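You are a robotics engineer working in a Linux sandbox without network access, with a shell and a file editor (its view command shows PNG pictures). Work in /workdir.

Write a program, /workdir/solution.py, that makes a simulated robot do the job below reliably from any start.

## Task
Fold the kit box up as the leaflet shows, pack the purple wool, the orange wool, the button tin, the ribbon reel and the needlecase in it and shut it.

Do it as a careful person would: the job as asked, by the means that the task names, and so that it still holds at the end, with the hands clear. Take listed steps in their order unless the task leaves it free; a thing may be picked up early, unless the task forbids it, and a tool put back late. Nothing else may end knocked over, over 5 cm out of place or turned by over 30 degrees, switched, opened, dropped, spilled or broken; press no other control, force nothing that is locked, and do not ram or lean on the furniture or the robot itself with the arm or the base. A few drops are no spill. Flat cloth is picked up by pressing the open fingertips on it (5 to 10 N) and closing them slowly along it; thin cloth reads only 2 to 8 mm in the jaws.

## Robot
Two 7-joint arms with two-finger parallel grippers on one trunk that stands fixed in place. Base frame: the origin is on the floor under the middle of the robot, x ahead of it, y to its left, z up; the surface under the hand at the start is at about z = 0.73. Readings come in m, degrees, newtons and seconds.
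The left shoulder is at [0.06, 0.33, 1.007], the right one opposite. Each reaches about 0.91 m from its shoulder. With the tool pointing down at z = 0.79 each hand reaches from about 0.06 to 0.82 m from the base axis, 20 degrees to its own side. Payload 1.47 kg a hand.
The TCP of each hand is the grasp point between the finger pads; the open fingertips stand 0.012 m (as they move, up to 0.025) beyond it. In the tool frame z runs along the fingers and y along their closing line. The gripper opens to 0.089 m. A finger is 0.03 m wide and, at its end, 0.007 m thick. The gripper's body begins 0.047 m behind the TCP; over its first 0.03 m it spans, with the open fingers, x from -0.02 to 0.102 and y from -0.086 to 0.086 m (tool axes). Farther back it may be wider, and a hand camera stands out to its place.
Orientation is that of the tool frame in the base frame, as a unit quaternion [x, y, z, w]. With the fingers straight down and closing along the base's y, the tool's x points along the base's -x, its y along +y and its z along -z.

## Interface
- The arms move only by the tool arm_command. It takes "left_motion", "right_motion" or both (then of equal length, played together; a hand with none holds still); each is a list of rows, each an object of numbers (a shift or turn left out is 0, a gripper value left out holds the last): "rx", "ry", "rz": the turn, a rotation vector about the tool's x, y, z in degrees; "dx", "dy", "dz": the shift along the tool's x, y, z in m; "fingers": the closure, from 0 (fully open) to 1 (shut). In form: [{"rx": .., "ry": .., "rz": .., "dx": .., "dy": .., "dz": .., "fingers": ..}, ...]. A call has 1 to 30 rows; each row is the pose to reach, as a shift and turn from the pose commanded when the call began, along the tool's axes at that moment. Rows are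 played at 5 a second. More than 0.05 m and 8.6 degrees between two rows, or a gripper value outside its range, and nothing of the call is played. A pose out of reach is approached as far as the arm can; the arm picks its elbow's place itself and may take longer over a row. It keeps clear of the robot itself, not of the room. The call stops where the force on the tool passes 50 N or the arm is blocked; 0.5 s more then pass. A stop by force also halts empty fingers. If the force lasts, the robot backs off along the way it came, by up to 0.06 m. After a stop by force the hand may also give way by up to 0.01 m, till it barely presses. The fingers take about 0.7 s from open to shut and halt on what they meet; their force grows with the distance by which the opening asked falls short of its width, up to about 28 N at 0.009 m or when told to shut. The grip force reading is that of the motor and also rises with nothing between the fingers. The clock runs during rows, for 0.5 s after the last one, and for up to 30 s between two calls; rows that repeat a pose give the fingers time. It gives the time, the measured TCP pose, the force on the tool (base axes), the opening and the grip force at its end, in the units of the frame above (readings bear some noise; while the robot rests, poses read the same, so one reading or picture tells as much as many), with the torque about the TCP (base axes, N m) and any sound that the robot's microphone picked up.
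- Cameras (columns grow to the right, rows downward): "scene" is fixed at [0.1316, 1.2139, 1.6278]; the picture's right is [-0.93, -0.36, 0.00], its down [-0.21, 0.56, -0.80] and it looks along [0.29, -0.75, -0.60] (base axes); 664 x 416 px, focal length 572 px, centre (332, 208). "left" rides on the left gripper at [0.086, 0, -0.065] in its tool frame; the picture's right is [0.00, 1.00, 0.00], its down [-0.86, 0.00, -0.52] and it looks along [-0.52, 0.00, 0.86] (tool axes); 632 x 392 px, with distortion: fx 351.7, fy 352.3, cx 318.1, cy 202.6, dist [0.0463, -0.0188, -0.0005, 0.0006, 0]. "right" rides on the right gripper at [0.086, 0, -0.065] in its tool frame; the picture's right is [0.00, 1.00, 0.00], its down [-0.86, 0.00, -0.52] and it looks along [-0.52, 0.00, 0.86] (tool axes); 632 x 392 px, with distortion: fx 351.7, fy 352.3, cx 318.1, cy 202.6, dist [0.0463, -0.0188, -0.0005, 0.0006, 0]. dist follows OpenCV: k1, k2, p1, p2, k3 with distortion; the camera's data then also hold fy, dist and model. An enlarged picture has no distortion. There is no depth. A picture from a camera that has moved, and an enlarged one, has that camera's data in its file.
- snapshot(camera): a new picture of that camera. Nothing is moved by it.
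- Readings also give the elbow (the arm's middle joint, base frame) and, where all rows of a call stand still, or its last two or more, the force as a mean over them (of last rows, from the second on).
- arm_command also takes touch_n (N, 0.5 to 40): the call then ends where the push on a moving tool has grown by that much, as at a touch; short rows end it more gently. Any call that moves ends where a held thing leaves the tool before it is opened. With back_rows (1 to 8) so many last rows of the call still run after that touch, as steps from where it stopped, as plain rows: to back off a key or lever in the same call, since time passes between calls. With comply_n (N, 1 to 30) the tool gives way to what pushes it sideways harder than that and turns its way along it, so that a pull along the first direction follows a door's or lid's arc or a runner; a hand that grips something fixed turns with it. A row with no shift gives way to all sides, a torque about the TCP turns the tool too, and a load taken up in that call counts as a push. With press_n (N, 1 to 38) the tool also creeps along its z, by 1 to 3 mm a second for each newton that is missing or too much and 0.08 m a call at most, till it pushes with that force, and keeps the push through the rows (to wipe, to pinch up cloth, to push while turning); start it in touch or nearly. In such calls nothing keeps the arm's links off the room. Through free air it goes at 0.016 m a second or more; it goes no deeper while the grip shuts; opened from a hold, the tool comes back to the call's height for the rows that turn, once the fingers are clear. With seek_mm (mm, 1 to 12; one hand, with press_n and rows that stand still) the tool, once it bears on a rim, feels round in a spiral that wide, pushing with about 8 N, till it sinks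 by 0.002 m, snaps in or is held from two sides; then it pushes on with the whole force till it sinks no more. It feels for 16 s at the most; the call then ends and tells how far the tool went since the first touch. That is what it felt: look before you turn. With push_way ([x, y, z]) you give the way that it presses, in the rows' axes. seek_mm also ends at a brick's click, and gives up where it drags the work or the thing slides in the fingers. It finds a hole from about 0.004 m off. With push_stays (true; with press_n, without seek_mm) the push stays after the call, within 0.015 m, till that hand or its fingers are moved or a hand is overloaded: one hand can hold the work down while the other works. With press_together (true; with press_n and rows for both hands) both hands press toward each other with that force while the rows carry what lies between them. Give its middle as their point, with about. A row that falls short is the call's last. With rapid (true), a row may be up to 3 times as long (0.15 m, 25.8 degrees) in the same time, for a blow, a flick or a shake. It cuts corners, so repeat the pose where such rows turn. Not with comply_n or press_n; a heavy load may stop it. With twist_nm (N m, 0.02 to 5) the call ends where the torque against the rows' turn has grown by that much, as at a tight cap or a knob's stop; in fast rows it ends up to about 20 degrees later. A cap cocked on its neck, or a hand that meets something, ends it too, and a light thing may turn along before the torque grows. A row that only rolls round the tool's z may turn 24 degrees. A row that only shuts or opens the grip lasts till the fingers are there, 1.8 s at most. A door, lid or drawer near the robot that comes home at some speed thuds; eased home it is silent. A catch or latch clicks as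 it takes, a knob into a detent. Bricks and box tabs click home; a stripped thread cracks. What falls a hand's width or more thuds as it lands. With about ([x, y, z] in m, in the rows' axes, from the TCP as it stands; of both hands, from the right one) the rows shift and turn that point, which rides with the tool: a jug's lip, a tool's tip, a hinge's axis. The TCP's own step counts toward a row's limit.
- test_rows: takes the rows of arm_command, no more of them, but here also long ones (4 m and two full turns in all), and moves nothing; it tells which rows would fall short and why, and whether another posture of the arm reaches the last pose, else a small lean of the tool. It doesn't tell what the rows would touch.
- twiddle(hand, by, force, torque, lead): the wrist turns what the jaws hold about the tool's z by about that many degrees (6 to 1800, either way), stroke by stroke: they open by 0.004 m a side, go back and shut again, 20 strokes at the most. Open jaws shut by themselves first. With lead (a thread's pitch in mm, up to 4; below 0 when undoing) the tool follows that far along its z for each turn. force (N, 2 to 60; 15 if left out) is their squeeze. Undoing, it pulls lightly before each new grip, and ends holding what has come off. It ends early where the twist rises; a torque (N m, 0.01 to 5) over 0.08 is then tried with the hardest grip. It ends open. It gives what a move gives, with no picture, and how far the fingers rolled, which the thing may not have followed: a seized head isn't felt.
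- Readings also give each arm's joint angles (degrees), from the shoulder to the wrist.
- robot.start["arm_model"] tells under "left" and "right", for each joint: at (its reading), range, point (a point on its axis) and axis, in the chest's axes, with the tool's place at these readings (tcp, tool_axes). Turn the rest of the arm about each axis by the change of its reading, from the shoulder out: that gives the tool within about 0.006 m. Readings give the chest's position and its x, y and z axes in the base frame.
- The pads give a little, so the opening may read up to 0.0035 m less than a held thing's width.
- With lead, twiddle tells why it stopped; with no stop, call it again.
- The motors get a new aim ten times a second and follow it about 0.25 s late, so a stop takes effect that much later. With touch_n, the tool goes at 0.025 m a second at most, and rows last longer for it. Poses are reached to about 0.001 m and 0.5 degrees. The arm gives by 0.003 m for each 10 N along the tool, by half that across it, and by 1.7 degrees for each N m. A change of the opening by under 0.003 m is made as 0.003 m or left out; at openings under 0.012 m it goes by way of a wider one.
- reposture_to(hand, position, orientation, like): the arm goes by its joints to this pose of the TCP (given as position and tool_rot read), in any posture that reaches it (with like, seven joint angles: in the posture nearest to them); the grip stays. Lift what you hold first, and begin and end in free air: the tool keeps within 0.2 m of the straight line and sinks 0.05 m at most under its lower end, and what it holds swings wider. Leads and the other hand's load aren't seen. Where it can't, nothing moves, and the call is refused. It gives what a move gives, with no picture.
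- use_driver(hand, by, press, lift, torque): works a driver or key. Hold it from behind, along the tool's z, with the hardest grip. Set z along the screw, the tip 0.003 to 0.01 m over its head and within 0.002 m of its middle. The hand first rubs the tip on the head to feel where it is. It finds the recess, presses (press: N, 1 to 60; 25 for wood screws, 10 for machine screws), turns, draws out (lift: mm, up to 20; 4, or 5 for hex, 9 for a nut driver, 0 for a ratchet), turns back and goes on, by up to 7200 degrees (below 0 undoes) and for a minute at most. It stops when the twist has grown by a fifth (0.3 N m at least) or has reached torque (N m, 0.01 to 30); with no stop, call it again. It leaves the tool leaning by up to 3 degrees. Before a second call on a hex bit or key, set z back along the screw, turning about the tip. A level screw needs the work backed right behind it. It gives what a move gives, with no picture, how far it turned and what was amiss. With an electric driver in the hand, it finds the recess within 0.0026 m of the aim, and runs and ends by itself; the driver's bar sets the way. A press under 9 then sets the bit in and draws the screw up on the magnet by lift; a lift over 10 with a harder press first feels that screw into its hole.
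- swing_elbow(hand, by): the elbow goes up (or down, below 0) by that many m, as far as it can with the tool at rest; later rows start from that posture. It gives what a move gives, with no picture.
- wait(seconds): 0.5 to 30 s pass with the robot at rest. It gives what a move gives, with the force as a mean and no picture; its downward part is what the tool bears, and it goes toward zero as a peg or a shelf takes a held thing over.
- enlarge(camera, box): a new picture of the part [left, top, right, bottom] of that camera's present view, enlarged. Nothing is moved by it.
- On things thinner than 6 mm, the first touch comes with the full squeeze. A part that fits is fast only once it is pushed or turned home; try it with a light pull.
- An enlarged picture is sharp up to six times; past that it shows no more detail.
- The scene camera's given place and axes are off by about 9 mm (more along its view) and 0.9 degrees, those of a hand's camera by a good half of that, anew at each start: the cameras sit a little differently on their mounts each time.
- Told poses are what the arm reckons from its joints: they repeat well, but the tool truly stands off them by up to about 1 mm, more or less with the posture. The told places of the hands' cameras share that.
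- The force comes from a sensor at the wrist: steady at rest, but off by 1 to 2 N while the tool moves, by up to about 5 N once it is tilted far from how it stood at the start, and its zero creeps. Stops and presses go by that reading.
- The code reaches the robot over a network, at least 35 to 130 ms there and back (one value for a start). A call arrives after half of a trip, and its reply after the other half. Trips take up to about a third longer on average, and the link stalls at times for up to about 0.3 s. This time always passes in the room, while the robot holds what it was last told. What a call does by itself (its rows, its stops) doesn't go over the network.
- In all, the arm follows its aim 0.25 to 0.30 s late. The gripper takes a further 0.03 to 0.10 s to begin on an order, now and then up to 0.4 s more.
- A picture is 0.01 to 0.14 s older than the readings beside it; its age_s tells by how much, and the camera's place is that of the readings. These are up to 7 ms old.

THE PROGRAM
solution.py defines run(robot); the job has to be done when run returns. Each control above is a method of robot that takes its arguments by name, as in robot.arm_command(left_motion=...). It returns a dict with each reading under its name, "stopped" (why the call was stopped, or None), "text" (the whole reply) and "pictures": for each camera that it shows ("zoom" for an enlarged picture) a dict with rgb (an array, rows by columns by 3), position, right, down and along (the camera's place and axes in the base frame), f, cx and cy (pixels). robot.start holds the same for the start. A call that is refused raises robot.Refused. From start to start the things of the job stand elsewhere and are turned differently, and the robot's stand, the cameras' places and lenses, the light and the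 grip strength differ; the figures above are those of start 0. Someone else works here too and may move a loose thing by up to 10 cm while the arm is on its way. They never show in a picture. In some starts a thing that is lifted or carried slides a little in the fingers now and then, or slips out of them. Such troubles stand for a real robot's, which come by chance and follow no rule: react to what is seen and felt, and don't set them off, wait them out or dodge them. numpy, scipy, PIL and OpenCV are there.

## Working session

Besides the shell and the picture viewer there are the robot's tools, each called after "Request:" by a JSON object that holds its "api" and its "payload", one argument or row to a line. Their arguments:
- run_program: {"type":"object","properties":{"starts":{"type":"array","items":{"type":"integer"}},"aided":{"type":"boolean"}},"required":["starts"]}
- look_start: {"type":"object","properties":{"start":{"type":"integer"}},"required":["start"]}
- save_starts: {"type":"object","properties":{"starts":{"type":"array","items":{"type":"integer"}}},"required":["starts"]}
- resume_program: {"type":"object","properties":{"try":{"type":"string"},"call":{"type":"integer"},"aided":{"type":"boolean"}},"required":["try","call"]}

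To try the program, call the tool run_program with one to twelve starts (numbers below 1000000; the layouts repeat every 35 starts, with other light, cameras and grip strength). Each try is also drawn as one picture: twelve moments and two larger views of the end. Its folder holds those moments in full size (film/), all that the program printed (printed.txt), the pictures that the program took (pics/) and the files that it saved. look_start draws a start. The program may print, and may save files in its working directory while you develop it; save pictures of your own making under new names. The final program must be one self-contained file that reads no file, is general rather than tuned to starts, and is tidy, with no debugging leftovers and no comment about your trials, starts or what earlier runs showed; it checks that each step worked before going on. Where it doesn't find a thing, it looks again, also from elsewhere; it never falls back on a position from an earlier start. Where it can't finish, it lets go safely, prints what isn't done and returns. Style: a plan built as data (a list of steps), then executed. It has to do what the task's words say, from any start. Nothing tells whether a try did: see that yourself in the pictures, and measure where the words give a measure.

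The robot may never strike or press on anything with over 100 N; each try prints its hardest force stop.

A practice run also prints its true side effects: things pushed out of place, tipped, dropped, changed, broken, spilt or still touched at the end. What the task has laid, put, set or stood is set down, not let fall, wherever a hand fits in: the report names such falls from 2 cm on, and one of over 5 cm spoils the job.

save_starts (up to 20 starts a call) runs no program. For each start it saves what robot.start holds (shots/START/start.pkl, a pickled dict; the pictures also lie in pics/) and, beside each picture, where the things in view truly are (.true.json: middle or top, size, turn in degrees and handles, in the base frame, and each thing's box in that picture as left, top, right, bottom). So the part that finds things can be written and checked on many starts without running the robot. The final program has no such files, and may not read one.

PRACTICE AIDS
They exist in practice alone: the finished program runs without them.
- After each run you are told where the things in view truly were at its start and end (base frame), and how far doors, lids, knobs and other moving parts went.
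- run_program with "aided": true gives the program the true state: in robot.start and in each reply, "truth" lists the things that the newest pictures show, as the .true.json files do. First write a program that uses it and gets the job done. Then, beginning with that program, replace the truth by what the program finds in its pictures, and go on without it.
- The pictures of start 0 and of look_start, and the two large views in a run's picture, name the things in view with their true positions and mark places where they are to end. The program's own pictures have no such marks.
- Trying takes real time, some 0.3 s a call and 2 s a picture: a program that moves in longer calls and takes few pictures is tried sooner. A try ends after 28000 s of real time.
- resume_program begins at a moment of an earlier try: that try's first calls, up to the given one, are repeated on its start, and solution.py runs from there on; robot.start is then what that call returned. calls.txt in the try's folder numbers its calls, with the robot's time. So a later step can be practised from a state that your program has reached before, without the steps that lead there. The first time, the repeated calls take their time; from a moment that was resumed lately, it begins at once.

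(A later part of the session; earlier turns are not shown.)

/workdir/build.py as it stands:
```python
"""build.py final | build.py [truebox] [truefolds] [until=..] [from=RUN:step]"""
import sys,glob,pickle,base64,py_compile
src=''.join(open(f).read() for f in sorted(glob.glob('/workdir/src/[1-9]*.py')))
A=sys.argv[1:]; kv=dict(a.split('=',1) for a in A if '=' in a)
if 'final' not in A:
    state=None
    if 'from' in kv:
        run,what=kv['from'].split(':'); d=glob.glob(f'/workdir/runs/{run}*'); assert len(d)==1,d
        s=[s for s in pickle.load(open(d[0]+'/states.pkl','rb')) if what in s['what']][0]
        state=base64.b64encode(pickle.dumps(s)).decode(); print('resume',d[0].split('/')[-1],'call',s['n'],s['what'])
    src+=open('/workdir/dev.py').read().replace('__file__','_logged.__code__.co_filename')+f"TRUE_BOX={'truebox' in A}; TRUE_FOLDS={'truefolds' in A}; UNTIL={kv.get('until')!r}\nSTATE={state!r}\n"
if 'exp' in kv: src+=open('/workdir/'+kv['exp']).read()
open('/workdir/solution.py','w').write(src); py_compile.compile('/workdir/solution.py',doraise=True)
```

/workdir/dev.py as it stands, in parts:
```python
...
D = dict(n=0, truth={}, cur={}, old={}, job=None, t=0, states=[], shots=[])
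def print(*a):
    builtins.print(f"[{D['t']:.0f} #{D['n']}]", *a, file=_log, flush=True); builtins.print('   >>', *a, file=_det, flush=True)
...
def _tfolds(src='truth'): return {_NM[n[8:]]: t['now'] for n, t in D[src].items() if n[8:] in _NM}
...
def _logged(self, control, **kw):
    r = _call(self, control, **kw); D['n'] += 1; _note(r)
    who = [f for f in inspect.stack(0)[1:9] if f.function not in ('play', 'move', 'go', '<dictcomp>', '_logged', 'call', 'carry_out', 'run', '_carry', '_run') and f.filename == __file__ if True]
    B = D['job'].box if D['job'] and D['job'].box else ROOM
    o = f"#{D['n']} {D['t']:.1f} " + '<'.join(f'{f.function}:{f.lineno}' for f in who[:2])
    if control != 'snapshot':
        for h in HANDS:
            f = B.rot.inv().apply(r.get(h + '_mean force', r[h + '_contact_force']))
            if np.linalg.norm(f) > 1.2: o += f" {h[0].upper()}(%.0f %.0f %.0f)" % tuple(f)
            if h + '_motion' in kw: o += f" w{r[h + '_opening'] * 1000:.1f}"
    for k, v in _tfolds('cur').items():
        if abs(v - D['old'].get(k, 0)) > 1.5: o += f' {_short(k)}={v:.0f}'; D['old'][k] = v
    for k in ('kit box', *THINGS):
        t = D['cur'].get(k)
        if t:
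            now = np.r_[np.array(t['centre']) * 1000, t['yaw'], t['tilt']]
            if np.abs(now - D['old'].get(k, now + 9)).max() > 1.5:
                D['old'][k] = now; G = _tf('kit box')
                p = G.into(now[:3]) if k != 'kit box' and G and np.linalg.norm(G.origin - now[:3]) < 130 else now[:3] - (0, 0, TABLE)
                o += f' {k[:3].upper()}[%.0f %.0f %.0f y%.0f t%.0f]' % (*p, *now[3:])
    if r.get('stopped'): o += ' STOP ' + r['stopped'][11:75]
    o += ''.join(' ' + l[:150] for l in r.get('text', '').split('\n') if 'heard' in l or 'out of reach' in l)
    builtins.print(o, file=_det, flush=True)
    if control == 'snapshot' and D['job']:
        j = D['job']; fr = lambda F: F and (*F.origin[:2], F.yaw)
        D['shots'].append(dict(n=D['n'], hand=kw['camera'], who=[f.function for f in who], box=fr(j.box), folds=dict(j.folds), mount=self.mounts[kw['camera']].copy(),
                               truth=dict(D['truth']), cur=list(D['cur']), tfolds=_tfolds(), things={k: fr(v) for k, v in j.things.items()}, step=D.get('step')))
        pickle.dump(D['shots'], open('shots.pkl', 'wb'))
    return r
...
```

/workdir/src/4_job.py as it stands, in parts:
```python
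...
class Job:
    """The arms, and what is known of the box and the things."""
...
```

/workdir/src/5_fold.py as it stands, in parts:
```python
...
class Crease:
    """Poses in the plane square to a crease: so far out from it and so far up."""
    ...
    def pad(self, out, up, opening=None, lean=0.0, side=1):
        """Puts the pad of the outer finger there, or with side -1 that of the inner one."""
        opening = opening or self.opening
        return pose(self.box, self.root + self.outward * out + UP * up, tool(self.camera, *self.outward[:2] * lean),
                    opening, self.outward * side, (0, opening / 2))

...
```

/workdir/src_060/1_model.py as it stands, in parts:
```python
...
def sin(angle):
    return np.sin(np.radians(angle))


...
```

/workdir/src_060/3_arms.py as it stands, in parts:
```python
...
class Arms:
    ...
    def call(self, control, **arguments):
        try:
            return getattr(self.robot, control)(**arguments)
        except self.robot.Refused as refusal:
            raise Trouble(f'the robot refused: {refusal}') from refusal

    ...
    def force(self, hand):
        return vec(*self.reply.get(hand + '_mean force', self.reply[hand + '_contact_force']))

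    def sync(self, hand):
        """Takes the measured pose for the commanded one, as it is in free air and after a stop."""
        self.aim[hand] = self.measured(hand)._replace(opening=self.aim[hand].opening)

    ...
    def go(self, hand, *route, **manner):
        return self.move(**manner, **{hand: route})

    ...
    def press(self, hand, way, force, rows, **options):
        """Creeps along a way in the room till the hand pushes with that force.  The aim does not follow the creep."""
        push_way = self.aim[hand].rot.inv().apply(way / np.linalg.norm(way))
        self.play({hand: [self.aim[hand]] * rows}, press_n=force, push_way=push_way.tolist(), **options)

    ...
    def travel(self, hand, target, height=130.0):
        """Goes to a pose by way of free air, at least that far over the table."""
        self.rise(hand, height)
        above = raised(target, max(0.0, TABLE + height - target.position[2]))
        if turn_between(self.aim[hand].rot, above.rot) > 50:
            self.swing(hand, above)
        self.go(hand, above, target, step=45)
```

Request:
{"api": "run_program", "payload": {
  "starts": [6,8,12,17,23,33],
  "aided": true
}}

```text
start 6: the program ran to its end; ended at 841 s after 438 calls; force stops 0; side effects: none; picture: runs/063_start6/film.png
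truly, at the start (base frame, m): kit box middle [0.567, 0.165, 0.731], turned 125.0 degrees; purple wool middle [0.823, -0.2, 0.739], turned -36.0 degrees; kit box inside top [0.566, 0.164, 0.733], turned 125.0 degrees; orange wool middle [0.566, -0.246, 0.739], turned 44.0 degrees; button tin middle [0.562, -0.085, 0.739], turned -52.0 degrees; ribbon reel middle [0.705, -0.165, 0.738], turned 30.0 degrees; needlecase middle [0.717, -0.055, 0.738], turned -47.0 degrees; kit box right back ear middle [0.415, 0.205, 0.731], turned to 0.0 degrees (shut 90.0, open 0.0); kit box back wall middle [0.485, 0.106, 0.731], turned to -0.0 degrees (shut 90.0, open 0.0); kit box right lid wing middle [0.34, 0.139, 0.731], turned to 0.0 degrees (shut 90.0, open 0.0); kit box lid middle [0.406, 0.051, 0.731], turned to 0.0 degrees (shut 90.0, open 0.0); kit box right side middle [0.497, 0.264, 0.731], turned to 0.0 degrees (shut 90.0, open 0.0); kit box lid flap middle [0.332, -0.002, 0.731], turned to 0.0 degrees (shut 90.0, open 0.0); kit box left back ear middle [0.555, 0.008, 0.731], turned to 0.0 degrees (shut 90.0, open 0.0); kit box left lid wing middle [0.468, -0.041, 0.731], turned to 0.0 degrees (shut 90.0, open 0.0); kit box right front ear middle [0.581, 0.323, 0.731], turned to -0.0 degrees (shut 90.0, open 0.0)
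truly, at the end (base frame, m): kit box middle [0.467, 0.164, 0.731], turned -3.0 degrees; kit box inside top [0.467, 0.166, 0.733], turned -3.0 degrees; button tin middle [0.491, 0.202, 0.742], turned -165.0 degrees; kit box left back ear middle [0.401, 0.241, 0.756], turned to 89.4 degrees (shut 90.0, open 0.0); kit box back wall middle [0.47, 0.242, 0.756], turned to 87.4 degrees (shut 90.0, open 0.0); kit box lid middle [0.467, 0.172, 0.78], turned to 92.9 degrees (shut 90.0, open 0.0); kit box left lid wing middle [0.375, 0.173, 0.761], turned to 89.3 degrees (shut 90.0, open 0.0); kit box right back ear middle [0.539, 0.235, 0.756], turned to 89.4 degrees (shut 90.0, open 0.0); kit box left side middle [0.371, 0.169, 0.756], turned to 89.9 degrees (shut 90.0, open 0.0); kit box wall top middle [0.464, 0.091, 0.781], turned to 88.6 degrees (shut 90.0, open 0.0); kit box front wall middle [0.464, 0.088, 0.756], turned to 89.4 degrees (shut 90.0, open 0.0); kit box inner wall middle [0.464, 0.095, 0.757], turned to 90.6 degrees (shut 90.0, open 0.0); kit box lid flap middle [0.464, 0.099, 0.759], turned to 86.7 degrees (shut 90.0, open 0.0); kit box right lid wing middle [0.559, 0.165, 0.761], turned to 89.2 degrees (shut 90.0, open 0.0); kit box right front ear middle [0.531, 0.088, 0.756], turned to 89.6 degrees (shut 90.0, open 0.0); kit box right side middle [0.563, 0.16, 0.756], turned to 90.0 degrees (shut 90.0, open 0.0)
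truly, parts that move: kit box right back ear turns from 90 (shut) to 0 (open) degrees: 0 at the start, -78.9 to 151.8 on the way, 89.4 at the end; kit box back wall turns from 90 (shut) to 0 (open) degrees: -0 at the start, -0.5 to 90.5 on the way, 87.4 at the end; kit box right lid wing turns from 90 (shut) to 0 (open) degrees: 0 at the start, 0 to 172 on the way, 89.2 at the end; kit box lid turns from 90 (shut) to 0 (open) degrees: 0 at the start, -4 to 92.9 on the way, 92.9 at the end; kit box right side turns from 90 (shut) to 0 (open) degrees: 0 at the start, 0 to 161.1 on the way, 90 at the end; kit box lid flap turns from 90 (shut) to 0 (open) degrees: 0 at the start, 0 to 121.6 on the way, 86.7 at the end; kit box left back ear turns from 90 (shut) to 0 (open) degrees: 0 at the start, -77.5 to 152.8 on the way, 89.4 at the end; kit box left lid wing turns from 90 (shut) to 0 (open) degrees: 0 at the start, 0 to 172 on the way, 89.3 at the end

start 8: the program ran to its end; ended at 839 s after 463 calls; force stops 0; side effects: none; picture: runs/063_start8/film.png
truly, at the start (base frame, m): kit box middle [0.447, 0.132, 0.731], turned 24.0 degrees; purple wool middle [0.614, -0.101, 0.739], turned 137.0 degrees; kit box inside top [0.446, 0.134, 0.733], turned 24.0 degrees; orange wool middle [0.764, -0.165, 0.739], turned -13.0 degrees; button tin middle [0.55, -0.238, 0.739], turned 137.0 degrees; ribbon reel middle [0.687, -0.264, 0.738], turned 145.0 degrees; needlecase middle [0.83, -0.079, 0.738], turned 155.0 degrees; kit box front wall middle [0.488, 0.039, 0.731], turned to -0.0 degrees (shut 90.0, open 0.0); kit box wall top middle [0.499, 0.014, 0.731], turned to -0.0 degrees (shut 90.0, open 0.0); kit box left side middle [0.336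, 0.083, 0.731], turned to 0.0 degrees (shut 90.0, open 0.0); kit box back wall middle [0.406, 0.225, 0.731], turned to -0.0 degrees (shut 90.0, open 0.0); kit box right side middle [0.558, 0.181, 0.731], turned to 0.0 degrees (shut 90.0, open 0.0); kit box inner wall middle [0.51, -0.011, 0.731], turned to -0.0 degrees (shut 90.0, open 0.0); kit box left front ear middle [0.377, -0.01, 0.731], turned to -0.0 degrees (shut 90.0, open 0.0); kit box right front ear middle [0.599, 0.087, 0.731], turned to -0.0 degrees (shut 90.0, open 0.0); kit box left back ear middle [0.296, 0.176, 0.731], turned to 0.0 degrees (shut 90.0, open 0.0)
truly, at the end (base frame, m): kit box middle [0.461, 0.162, 0.731], turned -2.0 degrees; purple wool middle [0.417, 0.137, 0.742], turned 88.0 degrees; kit box inside top [0.461, 0.164, 0.733], turned -2.0 degrees; needlecase middle [0.516, 0.141, 0.741], turned 88.0 degrees; kit box left back ear middle [0.395, 0.239, 0.756], turned to 89.4 degrees (shut 90.0, open 0.0); kit box back wall middle [0.464, 0.24, 0.756], turned to 87.5 degrees (shut 90.0, open 0.0); kit box right back ear middle [0.533, 0.233, 0.756], turned to 89.4 degrees (shut 90.0, open 0.0); kit box lid middle [0.461, 0.169, 0.779], turned to 93.7 degrees (shut 90.0, open 0.0); kit box left lid wing middle [0.369, 0.171, 0.76], turned to 89.1 degrees (shut 90.0, open 0.0); kit box left side middle [0.364, 0.166, 0.756], turned to 89.9 degrees (shut 90.0, open 0.0); kit box wall top middle [0.458, 0.089, 0.781], turned to 89.7 degrees (shut 90.0, open 0.0); kit box front wall middle [0.457, 0.086, 0.756], turned to 89.4 degrees (shut 90.0, open 0.0); kit box left front ear middle [0.39, 0.092, 0.756], turned to 89.6 degrees (shut 90.0, open 0.0); kit box inner wall middle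 [0.458, 0.093, 0.756], turned to 89.5 degrees (shut 90.0, open 0.0); kit box lid flap middle [0.458, 0.097, 0.757], turned to 86.0 degrees (shut 90.0, open 0.0); kit box right front ear middle [0.525, 0.086, 0.756], turned to 89.6 degrees (shut 90.0, open 0.0)
truly, parts that move: kit box front wall turns from 90 (shut) to 0 (open) degrees: -0 at the start, -0 to 90.6 on the way, 89.4 at the end; kit box wall top turns from 90 (shut) to 0 (open) degrees: -0 at the start, -0.1 to 98.4 on the way, 89.7 at the end; kit box left side turns from 90 (shut) to 0 (open) degrees: 0 at the start, 0 to 160.8 on the way, 89.9 at the end; kit box back wall turns from 90 (shut) to 0 (open) degrees: -0 at the start, -0.2 to 90.5 on the way, 87.5 at the end; kit box right side turns from 90 (shut) to 0 (open) degrees: 0 at the start, 0 to 161.1 on the way, 89.9 at the end; kit box inner wall turns from 90 (shut) to 0 (open) degrees: -0 at the start, -1.5 to 109.5 on the way, 89.5 at the end; kit box left front ear turns from 90 (shut) to 0 (open) degrees: -0 at the start, -77.9 to 152 on the way, 89.6 at the end; kit box right front ear turns from 90 (shut) to 0 (open) degrees: -0 at the start, -78.9 to 153.7 on the way, 89.6 at the end

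start 12: the program ran to its end; ended at 764 s after 415 calls; force stops 0; side effects: none; picture: runs/063_start12/film.png
truly, at the start (base frame, m): kit box middle [0.512, 0.186, 0.731], turned -18.0 degrees; purple wool middle [0.44, -0.111, 0.739], turned 158.0 degrees; kit box inside top [0.512, 0.188, 0.733], turned -18.0 degrees; orange wool middle [0.705, 0.017, 0.739], turned -129.0 degrees; button tin middle [0.851, -0.05, 0.739], turned -49.0 degrees; ribbon reel middle [0.74, -0.098, 0.738], turned -21.0 degrees; needlecase middle [0.667, -0.195, 0.738], turned -68.0 degrees; kit box left side middle [0.396, 0.224, 0.731], turned to 0.0 degrees (shut 90.0, open 0.0); kit box left back ear middle [0.428, 0.319, 0.731], turned to 0.0 degrees (shut 90.0, open 0.0); kit box back wall middle [0.543, 0.283, 0.731], turned to -0.0 degrees (shut 90.0, open 0.0); kit box front wall middle [0.481, 0.09, 0.731], turned to -0.0 degrees (shut 90.0, open 0.0); kit box left front ear middle [0.365, 0.126, 0.731], turned to -0.0 degrees (shut 90.0, open 0.0); kit box wall top middle [0.472, 0.063, 0.731], turned to -0.0 degrees (shut 90.0, open 0.0); kit box inner wall middle [0.464, 0.037, 0.731], turned to -0.0 degrees (shut 90.0, open 0.0); kit box right side middle [0.627, 0.149, 0.731], turned to 0.0 degrees (shut 90.0, open 0.0); kit box left lid wing middle [0.468, 0.411, 0.731], turned to 0.0 degrees (shut 90.0, open 0.0)
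truly, at the end (base frame, m): kit box middle [0.478, 0.168, 0.731], turned -8.0 degrees; kit box inside top [0.478, 0.17, 0.733], turned -8.0 degrees; orange wool middle [0.48, 0.141, 0.742], turned 85.0 degrees; button tin middle [0.506, 0.202, 0.742], turned -166.0 degrees; kit box left back ear middle [0.419, 0.25, 0.756], turned to 89.4 degrees (shut 90.0, open 0.0); kit box back wall middle [0.488, 0.245, 0.756], turned to 87.4 degrees (shut 90.0, open 0.0); kit box left lid wing middle [0.387, 0.185, 0.761], turned to 89.3 degrees (shut 90.0, open 0.0); kit box left side middle [0.382, 0.181, 0.756], turned to 89.9 degrees (shut 90.0, open 0.0); kit box lid middle [0.479, 0.175, 0.78], turned to 93.1 degrees (shut 90.0, open 0.0); kit box right back ear middle [0.556, 0.231, 0.756], turned to 89.4 degrees (shut 90.0, open 0.0); kit box wall top middle [0.468, 0.095, 0.781], turned to 87.8 degrees (shut 90.0, open 0.0); kit box front wall middle [0.467, 0.092, 0.756], turned to 89.4 degrees (shut 90.0, open 0.0); kit box inner wall middle [0.468, 0.099, 0.757], turned to 91.4 degrees (shut 90.0, open 0.0); kit box lid flap middle [0.469, 0.103, 0.759], turned to 86.6 degrees (shut 90.0, open 0.0); kit box left front ear middle [0.401, 0.104, 0.756], turned to 89.6 degrees (shut 90.0, open 0.0); kit box right front ear middle [0.534, 0.086, 0.756], turned to 89.6 degrees (shut 90.0, open 0.0)
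truly, parts that move: kit box left side turns from 90 (shut) to 0 (open) degrees: 0 at the start, 0 to 160.7 on the way, 89.9 at the end; kit box left back ear turns from 90 (shut) to 0 (open) degrees: 0 at the start, -77.5 to 151.6 on the way, 89.4 at the end; kit box back wall turns from 90 (shut) to 0 (open) degrees: -0 at the start, -0.2 to 90.5 on the way, 87.4 at the end; kit box front wall turns from 90 (shut) to 0 (open) degrees: -0 at the start, -0 to 90.6 on the way, 89.4 at the end; kit box left front ear turns from 90 (shut) to 0 (open) degrees: -0 at the start, -77.6 to 152.4 on the way, 89.6 at the end; kit box wall top turns from 90 (shut) to 0 (open) degrees: -0 at the start, -0.1 to 97.8 on the way, 87.8 at the end; kit box inner wall turns from 90 (shut) to 0 (open) degrees: -0 at the start, -0 to 109.3 on the way, 91.4 at the end; kit box right side turns from 90 (shut) to 0 (open) degrees: 0 at the start, 0 to 161.1 on the way, 90 at the end

start 17: the program ran to its end; ended at 471 s after 265 calls; force stops 0; side effects: none; picture: runs/063_start17/film.png
truly, at the start (base frame, m): kit box middle [0.545, 0.271, 0.731], turned 17.0 degrees; purple wool middle [0.483, -0.046, 0.739], turned 23.0 degrees; kit box inside top [0.545, 0.273, 0.733], turned 17.0 degrees; orange wool middle [0.708, 0.019, 0.739], turned -132.0 degrees; button tin middle [0.61, -0.047, 0.739], turned 79.0 degrees; ribbon reel middle [0.489, 0.045, 0.738], turned 106.0 degrees; needlecase middle [0.806, -0.049, 0.738], turned -110.0 degrees; kit box left back ear middle [0.4, 0.332, 0.731], turned to 0.0 degrees (shut 90.0, open 0.0); kit box left side middle [0.43, 0.236, 0.731], turned to 0.0 degrees (shut 90.0, open 0.0); kit box back wall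 middle [0.516, 0.368, 0.731], turned to -0.0 degrees (shut 90.0, open 0.0); kit box left lid wing middle [0.381, 0.43, 0.731], turned to 0.0 degrees (shut 90.0, open 0.0); kit box lid middle [0.488, 0.46, 0.731], turned to 0.0 degrees (shut 90.0, open 0.0); kit box left front ear middle [0.46, 0.138, 0.731], turned to -0.0 degrees (shut 90.0, open 0.0); kit box front wall middle [0.575, 0.174, 0.731], turned to -0.0 degrees (shut 90.0, open 0.0); kit box wall top middle [0.583, 0.148, 0.731], turned to -0.0 degrees (shut 90.0, open 0.0); kit box right back ear middle [0.632, 0.403, 0.731], turned to 0.0 degrees (shut 90.0, open 0.0)
truly, at the end (base frame, m): kit box middle [0.473, 0.168, 0.731], turned -3.0 degrees; purple wool middle [0.489, -0.1, 0.739], turned 16.0 degrees; kit box inside top [0.473, 0.17, 0.733], turned -3.0 degrees; button tin middle [0.627, -0.082, 0.739], turned 75.0 degrees; ribbon reel middle [0.388, -0.089, 0.738], turned 100.0 degrees; needlecase middle [0.806, -0.049, 0.738], turned -110.0 degrees; kit box right side middle [0.571, 0.164, 0.756], turned to 86.8 degrees (shut 90.0, open 0.0); kit box left side middle [0.376, 0.173, 0.756], turned to 87.5 degrees (shut 90.0, open 0.0); kit box back wall middle [0.478, 0.269, 0.732], turned to 0.0 degrees (shut 90.0, open 0.0); kit box right back ear middle [0.593, 0.257, 0.755], turned to -40.5 degrees (shut 90.0, open 0.0); kit box left back ear middle [0.363, 0.268, 0.755], turned to -39.6 degrees (shut 90.0, open 0.0); kit box right front ear middle [0.538, 0.09, 0.758], turned to 85.8 degrees (shut 90.0, open 0.0); kit box left front ear middle [0.401, 0.096, 0.757], turned to 85.6 degrees (shut 90.0, open 0.0); kit box front wall middle [0.469, 0.067, 0.732], turned to 0.7 degrees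 (shut 90.0, open 0.0); kit box wall top middle [0.467, 0.039, 0.732], turned to -0.7 degrees (shut 90.0, open 0.0); kit box inner wall middle [0.466, 0.012, 0.732], turned to -0.7 degrees (shut 90.0, open 0.0)
truly, parts that move: kit box left back ear turns from 90 (shut) to 0 (open) degrees: 0 at the start, -76.9 to 0.1 on the way, -39.6 at the end; kit box left side turns from 90 (shut) to 0 (open) degrees: 0 at the start, 0 to 160.5 on the way, 87.5 at the end; kit box back wall turns from 90 (shut) to 0 (open) degrees: -0 at the start, -0 to 0.3 on the way, 0 at the end; kit box left lid wing turns from 90 (shut) to 0 (open) degrees: 0 at the start, 0 to 0 on the way, 0 at the end; kit box lid turns from 90 (shut) to 0 (open) degrees: 0 at the start, -0.3 to 0 on the way, -0 at the end; kit box left front ear turns from 90 (shut) to 0 (open) degrees: -0 at the start, -77 to 151.8 on the way, 85.6 at the end; kit box front wall turns from 90 (shut) to 0 (open) degrees: -0 at the start, -0 to 1 on the way, 0.7 at the end; kit box wall top turns from 90 (shut) to 0 (open) degrees: -0 at the start, -0.8 to -0 on the way, -0.7 at the end

start 23: the program ran to its end; ended at 420 s after 227 calls; force stops 0; side effects: none; picture: runs/063_start23/film.png
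truly, at the start (base frame, m): kit box middle [0.534, 0.175, 0.731], turned 84.0 degrees; purple wool middle [0.835, -0.176, 0.739], turned -121.0 degrees; kit box inside top [0.533, 0.175, 0.733], turned 84.0 degrees; orange wool middle [0.488, -0.121, 0.739], turned -104.0 degrees; button tin middle [0.749, -0.19, 0.739], turned -71.0 degrees; ribbon reel middle [0.672, -0.156, 0.738], turned 100.0 degrees; needlecase middle [0.583, -0.132, 0.738], turned -132.0 degrees; kit box front wall middle [0.635, 0.164, 0.731], turned to -0.0 degrees (shut 90.0, open 0.0); kit box wall top middle [0.663, 0.161, 0.731], turned to -0.0 degrees (shut 90.0, open 0.0); kit box inner wall middle [0.69, 0.158, 0.731], turned to -0.0 degrees (shut 90.0, open 0.0); kit box right front ear middle [0.649, 0.284, 0.731], turned to -0.0 degrees (shut 90.0, open 0.0); kit box right side middle [0.547, 0.295, 0.731], turned to 0.0 degrees (shut 90.0, open 0.0); kit box left front ear middle [0.623, 0.043, 0.731], turned to -0.0 degrees (shut 90.0, open 0.0); kit box left side middle [0.521, 0.054, 0.731], turned to 0.0 degrees (shut 90.0, open 0.0); kit box back wall middle [0.434, 0.186, 0.731], turned to -0.0 degrees (shut 90.0, open 0.0); kit box left back ear middle [0.421, 0.066, 0.731], turned to 0.0 degrees (shut 90.0, open 0.0)
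truly, at the end (base frame, m): kit box middle [0.463, 0.166, 0.731], turned -3.0 degrees; purple wool middle [0.835, -0.176, 0.739], turned -121.0 degrees; kit box inside top [0.463, 0.168, 0.733], turned -3.0 degrees; orange wool middle [0.488, -0.121, 0.739], turned -104.0 degrees; button tin middle [0.749, -0.19, 0.739], turned -71.0 degrees; ribbon reel middle [0.672, -0.156, 0.738], turned 100.0 degrees; needlecase middle [0.583, -0.132, 0.738], turned -132.0 degrees; kit box left side middle [0.365, 0.172, 0.756], turned to 86.9 degrees (shut 90.0, open 0.0); kit box right side middle [0.561, 0.161, 0.756], turned to 86.2 degrees (shut 90.0, open 0.0); kit box back wall middle [0.469, 0.268, 0.731], turned to 0.0 degrees (shut 90.0, open 0.0); kit box left back ear middle [0.353, 0.267, 0.755], turned to -40.5 degrees (shut 90.0, open 0.0); kit box right back ear middle [0.584, 0.254, 0.755], turned to -41.9 degrees (shut 90.0, open 0.0); kit box right front ear middle [0.528, 0.087, 0.758], turned to 84.7 degrees (shut 90.0, open 0.0); kit box left front ear middle [0.39, 0.095, 0.758], turned to 85.8 degrees (shut 90.0, open 0.0); kit box front wall middle [0.457, 0.065, 0.732], turned to 0.6 degrees (shut 90.0, open 0.0); kit box wall top middle [0.456, 0.037, 0.732], turned to -0.2 degrees (shut 90.0, open 0.0)
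truly, parts that move: kit box front wall turns from 90 (shut) to 0 (open) degrees: -0 at the start, -0 to 1.1 on the way, 0.6 at the end; kit box wall top turns from 90 (shut) to 0 (open) degrees: -0 at the start, -0.5 to 0.8 on the way, -0.2 at the end; kit box inner wall turns from 90 (shut) to 0 (open) degrees: -0 at the start, -1.2 to 0.3 on the way, -1.1 at the end; kit box right front ear turns from 90 (shut) to 0 (open) degrees: -0 at the start, -78.9 to 150.3 on the way, 84.7 at the end; kit box right side turns from 90 (shut) to 0 (open) degrees: 0 at the start, -0.1 to 161.2 on the way, 86.2 at the end; kit box left front ear turns from 90 (shut) to 0 (open) degrees: -0 at the start, -78.1 to 152.1 on the way, 85.8 at the end; kit box left side turns from 90 (shut) to 0 (open) degrees: 0 at the start, 0 to 160.7 on the way, 86.9 at the end; kit box back wall turns from 90 (shut) to 0 (open) degrees: -0 at the start, -0 to 0.3 on the way, 0 at the end

start 33: the program ran to its end; ended at 826 s after 453 calls; force stops 2, the hardest at 50 N; side effects: none; picture: runs/063_start33/film.png
truly, at the start (base frame, m): kit box middle [0.571, 0.225, 0.731], turned 9.0 degrees; purple wool middle [0.679, -0.169, 0.739], turned 37.0 degrees; kit box inside top [0.571, 0.226, 0.733], turned 9.0 degrees; orange wool middle [0.647, -0.02, 0.739], turned -81.0 degrees; button tin middle [0.6, -0.177, 0.739], turned -7.0 degrees; ribbon reel middle [0.886, -0.066, 0.738], turned 176.0 degrees; needlecase middle [0.448, 0.019, 0.738], turned 146.0 degrees; kit box left side middle [0.451, 0.205, 0.731], turned to 0.0 degrees (shut 90.0, open 0.0); kit box left front ear middle [0.468, 0.104, 0.731], turned to -0.0 degrees (shut 90.0, open 0.0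); kit box left back ear middle [0.435, 0.304, 0.731], turned to 0.0 degrees (shut 90.0, open 0.0); kit box front wall middle [0.588, 0.125, 0.731], turned to -0.0 degrees (shut 90.0, open 0.0); kit box back wall middle [0.554, 0.324, 0.731], turned to -0.0 degrees (shut 90.0, open 0.0); kit box wall top middle [0.592, 0.097, 0.731], turned to -0.0 degrees (shut 90.0, open 0.0); kit box left lid wing middle [0.429, 0.404, 0.731], turned to 0.0 degrees (shut 90.0, open 0.0); kit box inner wall middle [0.597, 0.07, 0.731], turned to -0.0 degrees (shut 90.0, open 0.0); kit box lid middle [0.538, 0.419, 0.731], turned to 0.0 degrees (shut 90.0, open 0.0)
truly, at the end (base frame, m): kit box middle [0.478, 0.16, 0.731], turned -7.0 degrees; kit box inside top [0.478, 0.162, 0.733], turned -7.0 degrees; orange wool middle [0.483, 0.132, 0.742], turned -97.0 degrees; ribbon reel middle [0.44, 0.202, 0.741], turned 61.0 degrees; kit box left back ear middle [0.418, 0.242, 0.756], turned to 89.4 degrees (shut 90.0, open 0.0); kit box back wall middle [0.487, 0.237, 0.756], turned to 87.5 degrees (shut 90.0, open 0.0); kit box left lid wing middle [0.387, 0.176, 0.761], turned to 88.9 degrees (shut 90.0, open 0.0); kit box left side middle [0.382, 0.172, 0.756], turned to 89.9 degrees (shut 90.0, open 0.0); kit box lid middle [0.479, 0.167, 0.779], turned to 93.4 degrees (shut 90.0, open 0.0); kit box right back ear middle [0.555, 0.225, 0.756], turned to 89.4 degrees (shut 90.0, open 0.0); kit box wall top middle [0.469, 0.087, 0.781], turned to 89.0 degrees (shut 90.0, open 0.0); kit box front wall middle [0.468, 0.084, 0.756], turned to 89.4 degrees (shut 90.0, open 0.0); kit box inner wall middle [0.469, 0.091, 0.757], turned to 90.2 degrees (shut 90.0, open 0.0); kit box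 left front ear middle [0.402, 0.096, 0.756], turned to 89.6 degrees (shut 90.0, open 0.0); kit box lid flap middle [0.47, 0.096, 0.758], turned to 86.3 degrees (shut 90.0, open 0.0); kit box right front ear middle [0.536, 0.079, 0.756], turned to 89.6 degrees (shut 90.0, open 0.0)
truly, parts that move: kit box left side turns from 90 (shut) to 0 (open) degrees: 0 at the start, 0 to 160.6 on the way, 89.9 at the end; kit box left front ear turns from 90 (shut) to 0 (open) degrees: -0 at the start, -77.4 to 151.4 on the way, 89.6 at the end; kit box left back ear turns from 90 (shut) to 0 (open) degrees: 0 at the start, -77.3 to 151.9 on the way, 89.4 at the end; kit box front wall turns from 90 (shut) to 0 (open) degrees: -0 at the start, -0 to 90.6 on the way, 89.4 at the end; kit box back wall turns from 90 (shut) to 0 (open) degrees: -0 at the start, -0.2 to 90.5 on the way, 87.5 at the end; kit box wall top turns from 90 (shut) to 0 (open) degrees: -0 at the start, -0 to 98 on the way, 89 at the end; kit box left lid wing turns from 90 (shut) to 0 (open) degrees: 0 at the start, 0 to 172 on the way, 88.9 at the end; kit box inner wall turns from 90 (shut) to 0 (open) degrees: -0 at the start, -0 to 107.9 on the way, 90.2 at the end
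```

```bash
cd /workdir; cat > tr.sh <<'E'
#!/bin/bash
# troubles per start
for d in /workdir/runs/$1*; do echo "--- ${d##*/}"; grep -v "==\|  fit\|  box\|  fold\|  thing" $d/log.txt | cut -c1-150; grep -h "STOP" $d/detail.txt | grep -v "changed by as much\|left the tool" | cut -c1-200; done
E
chmod +x tr.sh; ./tr.sh 063; for s in 17 23; do grep -v ">>" runs/063_start$s/detail.txt | grep "lift_edge.*crease_front\|press.*lift_edge" | tail -16 | cut -c1-130; done
```

```text
--- 063_start12
[490 #256] pack the purple wool: the purple wool is not in the grip
[764 #415] The box is folded, packed and shut.
[764 #415] end s-=90 e-+=89 bac=87 fro=89 e--=90 top=88 inn=91 s+=90 w-=89 e+-=90 lid=93 fla=87 w+=89 e++=89
--- 063_start17
[335 #188] raise the front wall: the crease stands at only 6 degrees
[378 #212] raise the front wall: the crease stands at only 9 degrees
[421 #236] raise the front wall: the crease stands at only -3 degrees
[462 #260] raise the front wall: the crease stands at only -12 degrees
[470 #265] Not done: raise the front wall; roll the front wall over and lock it; turn in the right back ear; turn in the left back ear; fold the right
[470 #265] end e-+=-40 s-=88 bac=0 w-=0 lid=-0 e--=86 fro=1 top=-1 e++=-40 inn=-1 s+=87 e+-=86 fla=0 w+=0
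--- 063_start23
[286 #148] raise the front wall: the crease stands at only -15 degrees
[327 #172] raise the front wall: the crease stands at only -15 degrees
[370 #198] raise the front wall: the crease stands at only -15 degrees
[411 #222] raise the front wall: the crease stands at only -15 degrees
[420 #227] Not done: raise the front wall; roll the front wall over and lock it; turn in the right back ear; turn in the left back ear; fold the right
[420 #227] end fro=1 top=-0 inn=-1 e+-=85 s+=86 e--=86 s-=87 bac=0 e-+=-40 w-=0 w+=0 lid=-0 e++=-42 fla=0
--- 063_start33
[224 #133] raise the left side: stopped in row 5 (right hand): the force on the tool passed its limit at 50 N (the readings are from after the stop); 
[239 #143] raise the left side: stopped in row 4 (right hand): the force on the tool passed its limit at 50 N (the readings are from after the stop); 
[600 #326] pack the purple wool: the purple wool is not in the grip
[826 #453] The box is folded, packed and shut.
[826 #453] end s-=90 e--=90 e-+=89 fro=89 bac=88 top=89 w-=89 inn=90 lid=93 fla=86 w+=89 e++=89 s+=90 e+-=90
#133 223.5 lift_edge:967<raise_side:983 w80.1 R(-2 -1 4) KIT[485 167 1 y-4 t0] STOP row 5 (right hand): the force on the tool passed its limit at 50
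#143 238.7 press:496<pin:599 R(-4 -2 10) w0.0 STOP row 4 (right hand): the force on the tool passed its limit at 50
--- 063_start6
[668 #342] pack the button tin: the fingers met something beside the button tin
[841 #438] The box is folded, packed and shut.
[841 #438] end e++=89 bac=87 w+=89 lid=93 s+=90 fla=87 e-+=89 w-=89 e+-=90 fro=89 s-=90 top=89 e--=90 inn=91
--- 063_start8
[252 #137] raise the front wall: the crease stands at only -15 degrees
[449 #243] fold the left wing: the crease stands at only -6 degrees
[486 #264] fold the left wing: the crease stands at only -6 degrees
[839 #463] The box is folded, packed and shut.
[839 #463] end fro=89 top=90 s-=90 bac=88 s+=90 inn=90 e--=90 e+-=90 e-+=89 e++=89 w+=89 lid=94 w-=89 fla=86
#178 317.5 press:496<lift_edge:963 L(-1 -1 30) R(-2 -9 6) w82.0
#179 318.9 lift_edge:967<crease_front:1011 L(-1 -0 31) R(-0 -2 2) w79.6 STOP row 3 (right hand): the held thing left the tool; the
#180 319.7 lift_edge:967<crease_front:1011 L(-1 -0 31) R(0 -8 1) w81.2
#181 323.1 lift_edge:967<crease_front:1011 L(-0 -0 30) w79.2
#202 358.4 lift_edge:959<crease_front:1011 L(-1 -0 30) R(-0 -1 1) w80.0 STOP row 4 (right hand): the force on the tool changed by 
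#203 359.6 lift_edge:962<crease_front:1011 L(-1 -0 30) R(-0 -4 6) w81.2
#204 361.6 press:496<lift_edge:963 L(-1 -0 30) R(-1 -8 6) w82.4
#205 365.6 lift_edge:967<crease_front:1011 L(-1 0 30) w80.0
#226 402.0 lift_edge:959<crease_front:1011 L(-1 -1 30) R(-0 -1 1) w80.8 STOP row 4 (right hand): the force on the tool changed by 
#227 403.2 lift_edge:962<crease_front:1011 L(-0 -1 30) R(-1 -3 4) w81.6
#228 405.2 press:496<lift_edge:963 L(-0 -1 30) R(-1 -7 5) w82.8
#229 409.2 lift_edge:967<crease_front:1011 L(-1 -1 30) w80.4
#250 443.0 lift_edge:959<crease_front:1011 L(-1 -1 30) R(-0 -1 1) w80.4 STOP row 4 (right hand): the force on the tool changed by 
#251 444.2 lift_edge:962<crease_front:1011 L(-0 -1 30) R(-0 -3 4) w81.2
#252 446.2 press:496<lift_edge:963 L(-1 -1 30) R(-2 -8 7) w83.2
#253 450.2 lift_edge:967<crease_front:1011 L(-1 1 30) w80.4
#140 270.4 press:496<lift_edge:963 L(0 -1 30) R(-1 -7 5) w83.5
#141 274.4 lift_edge:967<crease_front:1011 L(-0 -0 30) w80.3
#162 308.8 lift_edge:959<crease_front:1011 L(-0 -2 30) w80.9 STOP row 4 (right hand): the force on the tool changed by as much as 
#163 309.9 lift_edge:962<crease_front:1011 L(-0 -2 30) R(-1 -3 5) w82.4
#164 311.9 press:496<lift_edge:963 L(-0 -2 30) R(-1 -7 5) w84.4
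#165 315.9 lift_edge:967<crease_front:1011 L(-0 -1 30) w80.9
#186 349.4 lift_edge:959<crease_front:1011 L(-0 -1 31) w80.9 STOP row 4 (right hand): the force on the tool changed by as much as 
#187 350.5 lift_edge:962<crease_front:1011 L(0 -1 30) R(-0 -2 4) w82.4
#188 352.5 press:496<lift_edge:963 L(0 -1 30) R(-1 -7 5) w83.5
#189 353.9 lift_edge:967<crease_front:1011 L(-0 -0 30) R(0 -2 1) w80.9 STOP row 3 (right hand): the held thing left the tool; the 
#190 354.7 lift_edge:967<crease_front:1011 L(0 -0 31) R(1 -5 1) w81.5
#191 358.1 lift_edge:967<crease_front:1011 L(-0 -0 30) w80.0
#212 392.3 lift_edge:959<crease_front:1011 L(-0 -2 31) w80.0 STOP row 4 (right hand): the force on the tool changed by as much as 
#213 393.5 lift_edge:962<crease_front:1011 L(-0 -2 30) R(0 -2 4) w81.2
#214 395.4 press:496<lift_edge:963 L(-0 -2 30) R(-2 -7 5) w83.5
#215 399.4 lift_edge:967<crease_front:1011 L(-0 -1 30) w80.0
```

```bash
cd /workdir && cat > x.py <<'E'


def trial(job, hand, crease, names, upto, pre=False):
    arms, edge, radius = job.arms, crease.width, crease.width - 5
    arms.travel(hand, crease.pad(edge + 7, 7, lean=3), 30 if pre else 130)
    through = crease.pad(edge + 7, -5, lean=3)
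    if not arms.go(hand, through, step=3, touch=2):
        return 'notouch'
    level = arms.aim[hand].position[2] - through.position[2] - 7.5
    arms.go(hand, crease.pad(edge + 5, level, lean=3), crease.pad(edge, level, lean=3), step=4)
    arms.press(hand, crease.box.rot.apply(-crease.outward), 10, 7)
    f = np.round(crease.box.rot.inv().apply(arms.force(hand)))
    heights = (0, 1.5, 3, 4.5, 7, 10, *(radius * sin(angle) for angle in range(20, 66, 5)))
    arc = [crease.pad(np.sqrt(radius ** 2 - up ** 2), level + up, lean=min(3 + 4 * up, edge / 4.5)) for up in heights]
    arms.aim[hand] = arc[0]
    n = D['n']
    arms.go(hand, *arc[1:upto], step=10, dwell=1)
    g = np.round(crease.box.rot.inv().apply(arms.force(hand)))
    if not any(k in _tfolds('cur') for k in names): arms.call('snapshot', camera=hand)
    out = f"lev {level:.1f} f{f} {g} calls {D['n'] - n} " + ' '.join(f'{_tfolds("cur").get(k, -99):.0f}' for k in names)
    arms.call('enlarge', camera=hand, box=[158, 196, 474, 392])
    arms.sync(hand)
    arms.go(hand, crease.pad(edge + 20, 60, lean=3), dwell=1)
    arms.sync(hand)
    return out

def run(robot):
    job = Job(robot)
    crease = Crease(job.box, 'front', 102, 0, 80)
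    for upto in (2, 3, 4, 5, 6, 7, 8, 9, 11, 13):
        try: print(upto, trial(job, 'right', crease, ('front', 'top', 'inner'), upto))
        except Trouble as t: print(upto, t)
E
python3 build.py from=063_start23:"raise the front" exp=x.py
```

```text
resume 063_start23 call 135 raise the front wall
```

Request:
{"api": "resume_program", "payload": {
  "try": "063_start23",
  "call": 135,
  "aided": true
}}

```text
start 23: the program crashed; ended at 270 s after 7 calls; force stops 0; side effects: kit box is still touched; kit box inner is still touched; picture: runs/064_start23/film.png
truly, at the start (base frame, m): kit box middle [0.534, 0.175, 0.731], turned 84.0 degrees; purple wool middle [0.835, -0.176, 0.739], turned -121.0 degrees; kit box inside top [0.533, 0.175, 0.733], turned 84.0 degrees; orange wool middle [0.488, -0.121, 0.739], turned -104.0 degrees; button tin middle [0.749, -0.19, 0.739], turned -71.0 degrees; ribbon reel middle [0.672, -0.156, 0.738], turned 100.0 degrees; needlecase middle [0.583, -0.132, 0.738], turned -132.0 degrees; kit box front wall middle [0.635, 0.164, 0.731], turned to -0.0 degrees (shut 90.0, open 0.0); kit box wall top middle [0.663, 0.161, 0.731], turned to -0.0 degrees (shut 90.0, open 0.0); kit box inner wall middle [0.69, 0.158, 0.731], turned to -0.0 degrees (shut 90.0, open 0.0); kit box right front ear middle [0.649, 0.284, 0.731], turned to -0.0 degrees (shut 90.0, open 0.0); kit box right side middle [0.547, 0.295, 0.731], turned to 0.0 degrees (shut 90.0, open 0.0); kit box left front ear middle [0.623, 0.043, 0.731], turned to -0.0 degrees (shut 90.0, open 0.0); kit box left side middle [0.521, 0.054, 0.731], turned to 0.0 degrees (shut 90.0, open 0.0); kit box back wall middle [0.434, 0.186,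 0.731], turned to -0.0 degrees (shut 90.0, open 0.0); kit box left back ear middle [0.421, 0.066, 0.731], turned to 0.0 degrees (shut 90.0, open 0.0)
truly, at the end (base frame, m): kit box middle [0.476, 0.165, 0.731], turned -3.0 degrees; purple wool middle [0.835, -0.176, 0.739], turned -121.0 degrees; orange wool middle [0.488, -0.121, 0.739], turned -104.0 degrees; button tin middle [0.749, -0.19, 0.739], turned -71.0 degrees; ribbon reel middle [0.672, -0.156, 0.738], turned 100.0 degrees; needlecase middle [0.583, -0.132, 0.738], turned -132.0 degrees; kit box wall top middle [0.469, 0.036, 0.732], turned to -0.2 degrees (shut 90.0, open 0.0); kit box inner wall middle [0.467, 0.008, 0.732], turned to 0.1 degrees (shut 90.0, open 0.0); kit box front wall middle [0.47, 0.063, 0.732], turned to 0.3 degrees (shut 90.0, open 0.0); kit box back wall middle [0.482, 0.266, 0.731], turned to 0.2 degrees (shut 90.0, open 0.0); kit box right front ear middle [0.541, 0.085, 0.758], turned to 84.9 degrees (shut 90.0, open 0.0); kit box left front ear middle [0.403, 0.094, 0.758], turned to 86.0 degrees (shut 90.0, open 0.0); kit box right side middle [0.574, 0.159, 0.756], turned to 86.2 degrees (shut 90.0, open 0.0); kit box left side middle [0.379, 0.17, 0.756], turned to 87.0 degrees (shut 90.0, open 0.0); kit box right back ear middle [0.598, 0.251, 0.755], turned to -42.1 degrees (shut 90.0, open 0.0); kit box lid middle [0.488, 0.362, 0.732], turned to -0.2 degrees (shut 90.0, open 0.0)
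truly, parts that move: kit box front wall turns from 90 (shut) to 0 (open) degrees: -0 at the start, -0 to 0.3 on the way, 0.3 at the end; kit box wall top turns from 90 (shut) to 0 (open) degrees: -0 at the start, -0.2 to 0.3 on the way, -0.2 at the end; kit box inner wall turns from 90 (shut) to 0 (open) degrees: -0 at the start, -0 to 0.3 on the way, 0.1 at the end; kit box right front ear turns from 90 (shut) to 0 (open) degrees: -0 at the start, -78.9 to 150.3 on the way, 84.9 at the end; kit box right side turns from 90 (shut) to 0 (open) degrees: 0 at the start, -0.1 to 161.2 on the way, 86.2 at the end; kit box left front ear turns from 90 (shut) to 0 (open) degrees: -0 at the start, -78.1 to 152.1 on the way, 86 at the end; kit box left side turns from 90 (shut) to 0 (open) degrees: 0 at the start, 0 to 160.7 on the way, 87 at the end; kit box back wall turns from 90 (shut) to 0 (open) degrees: -0 at the start, -0 to 0.2 on the way, 0.2 at the end
Traceback (most recent call last):
  File "solution.py", line 1330, in run
    try: print(upto, trial(job, 'right', crease, ('front', 'top', 'inner'), upto))
                     ~~~~~^^^^^^^^^^^^^^^^^^^^^^^^^^^^^^^^^^^^^^^^^^^^^^^^^^^^^^^
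  File "solution.py", line 1320, in trial
    arms.call('enlarge', camera=hand, box=[158, 196, 474, 392])
    ~~~~~~~~~^^^^^^^^^^^^^^^^^^^^^^^^^^^^^^^^^^^^^^^^^^^^^^^^^^
  File "solution.py", line 1222, in _logged
    f = B.rot.inv().apply(r.get(h + '_mean force', r[h + '_contact_force']))
                                                   ~^^^^^^^^^^^^^^^^^^^^^^
KeyError: 'left_contact_force'
```

```bash
cd /workdir && cat runs/064*/log.txt; grep -v ">>" runs/063_start33/detail.txt | awk '{n=substr($1,2)+0} n>=112 && n<=160' | cut -c1-140; grep -v ">>" runs/063_start8/detail.txt | awk '{n=substr($1,2)+0} n>=232 && n<=240' | cut -c1-140
```

```text
#112 184.5 travel:524<look_at_box:579 w88.8 R(-1 0 34)
#113 184.5 look:438<look_at_box:580
#114 186.9 travel:524<lift_edge:957 w79.2 R(-1 0 35)
#115 188.3 lift_edge:959<raise_side:983 w79.2 R(-1 0 34) STOP row 4 (left hand): the force on the tool changed by as much as w
#116 189.5 lift_edge:962<raise_side:983 L(2 0 4) w80.1 R(-1 0 34)
#117 191.4 press:496<lift_edge:963 L(8 -0 1) w81.6 R(-2 0 34)
#118 195.0 lift_edge:967<raise_side:983 L(8 0 6) w81.6 R(-2 0 34) s+=59
#119 198.2 bend_over:973<raise_side:984 L(9 0 13) w82.5 R(-4 -1 34) s+=139 e+-=-7 e++=-7
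#120 203.9 press:496<bend_over:975 L(19 1 22) w85.5 R(-5 -1 35) s+=161 e+-=-79 e++=-79
#121 205.4 bend_over:976<raise_side:984 L(2 -0 4) w81.3 R(-3 0 34) s+=156 e+-=-67 e++=-67 STOP row 3 (left hand): the held thing left the to
#122 206.9 bend_over:976<raise_side:984 w79.2 R(-4 -0 35) s+=112 e+-=-42 e++=-42
#123 208.7 bend_over:976<raise_side:984 w79.2 R(-4 -0 35) s+=92
#124 209.7 rise:504<travel:520 w79.2 R(-4 -0 35)
#125 211.2 travel:524<look_at_box:579 w88.8 R(-4 -0 35)
#126 211.2 look:438<look_at_box:580
#127 215.3 travel:524<lift_edge:957 w79.5 R(-4 -0 35)
#128 216.7 lift_edge:959<raise_side:983 L(-0 -0 1) w79.5 R(-4 -0 35) STOP row 4 (left hand): the force on the tool changed by as much as w
#129 217.9 lift_edge:962<raise_side:983 L(-4 0 7) w81.3 R(-4 -0 35)
#130 219.8 press:496<lift_edge:963 L(-8 -0 8) w82.5 R(-3 0 35)
#131 221.2 lift_edge:967<raise_side:983 L(-2 -0 2) w80.4 R(-3 -0 35) STOP row 3 (left hand): the held thing left the tool; the commanded p
#132 222.0 lift_edge:967<raise_side:983 L(-9 -1 -0) w81.9 R(-3 -0 34)
#133 223.5 lift_edge:967<raise_side:983 w80.1 R(-2 -1 4) KIT[485 167 1 y-4 t0] STOP row 5 (right hand): the force on the tool passed its lim
#134 225.7 fingers:491<let_go:1167 w88.8 R(-1 0 2)
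#135 227.2 rise:504<let_go:1168 w88.8 R(-1 0 3)
#136 229.0 press:496<unpin:607 R(-1 0 1) w0.0
#137 230.4 rise:504<take_hold:622 w0.0
#138 231.7 fingers:491<let_go:1167 w9.9
#139 232.9 rise:504<let_go:1168 w9.9
#140 234.4 travel:524<take_hold:625 w88.8
#141 236.1 travel:524<pin:597 w0.0
#142 237.4 pin:598<take_hold:627 w0.0
#143 238.7 press:496<pin:599 R(-4 -2 10) w0.0 STOP row 4 (right hand): the force on the tool passed its limit at 50
#144 240.0 fingers:491<let_go:1167 R(-0 0 2) w9.6
#145 241.6 rise:504<let_go:1168 w9.9
#146 242.8 fingers:491<let_go:1167 w88.8
#147 243.7 travel:524<take_hold:625 w88.8
#148 245.3 travel:524<pin:597 w0.0
#149 246.7 pin:598<take_hold:627 w0.0
#150 249.0 press:496<pin:599 R(-4 -2 26) w0.0 KIT[486 169 1 y-5 t0]
#151 250.0 travel:524<look_at_box:579 w88.8 R(-2 1 34)
#152 250.0 look:438<look_at_box:580
#153 252.7 travel:524<lift_edge:957 w80.1 R(-2 2 34)
#154 254.1 lift_edge:959<raise_side:983 w80.1 R(-2 1 34) STOP row 4 (left hand): the force on the tool changed by as much as w
#155 255.2 lift_edge:962<raise_side:983 L(-3 0 7) w81.6 R(-2 2 34)
#156 257.2 press:496<lift_edge:963 L(-8 -0 9) w82.5 R(-1 2 34)
#157 258.7 lift_edge:967<raise_side:983 L(-2 0 3) w79.5 R(-1 2 33) STOP row 2 (left hand): the held thing left the tool; the commanded p
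#158 259.4 lift_edge:967<raise_side:983 L(-10 -1 6) w81.9 R(-1 1 34)
#159 262.6 lift_edge:967<raise_side:983 L(-15 1 16) w84.0 R(0 2 34) s-=57
#160 265.8 bend_over:973<raise_side:984 L(-20 0 24) w83.1 R(4 3 35) s-=144 e--=-19 e-+=-19 KIT[488 169 1 y-5 t0]
#232 430.8 travel:524<lift_edge:957 w79.5 R(-3 -4 36)
#233 432.2 lift_edge:959<fold_wing:1051 L(1 -1 2) w79.9 R(-3 -4 35) STOP row 4 (left hand): the force on the tool changed by as much as w
#234 433.9 lift_edge:962<fold_wing:1051 L(-5 -2 12) w83.3 R(-2 -3 35)
#235 435.9 press:496<lift_edge:963 L(-7 -0 10) w84.0 R(-2 -3 35)
#236 437.3 lift_edge:967<fold_wing:1051 L(-3 -0 8) w82.5 R(-2 -3 35) STOP row 2 (left hand): the held thing left the tool; the commanded p
#237 438.1 lift_edge:967<fold_wing:1051 L(-6 2 7) w82.9 R(-2 -3 35)
#238 441.3 lift_edge:967<fold_wing:1051 w80.7 R(-3 -3 35)
#239 444.2 bend_over:973<fold_wing:1052 L(-1 0 4) w81.8 R(-2 -3 35)
#240 446.7 bend_over:976<fold_wing:1052 w80.7 R(-2 -3 35)
```

```bash
cd /workdir && sed -i "s/if control != 'snapshot':/if control not in ('snapshot', 'enlarge'):/" dev.py && python3 build.py from=063_start23:"raise the front" exp=x.py
```

```text
resume 063_start23 call 135 raise the front wall
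```

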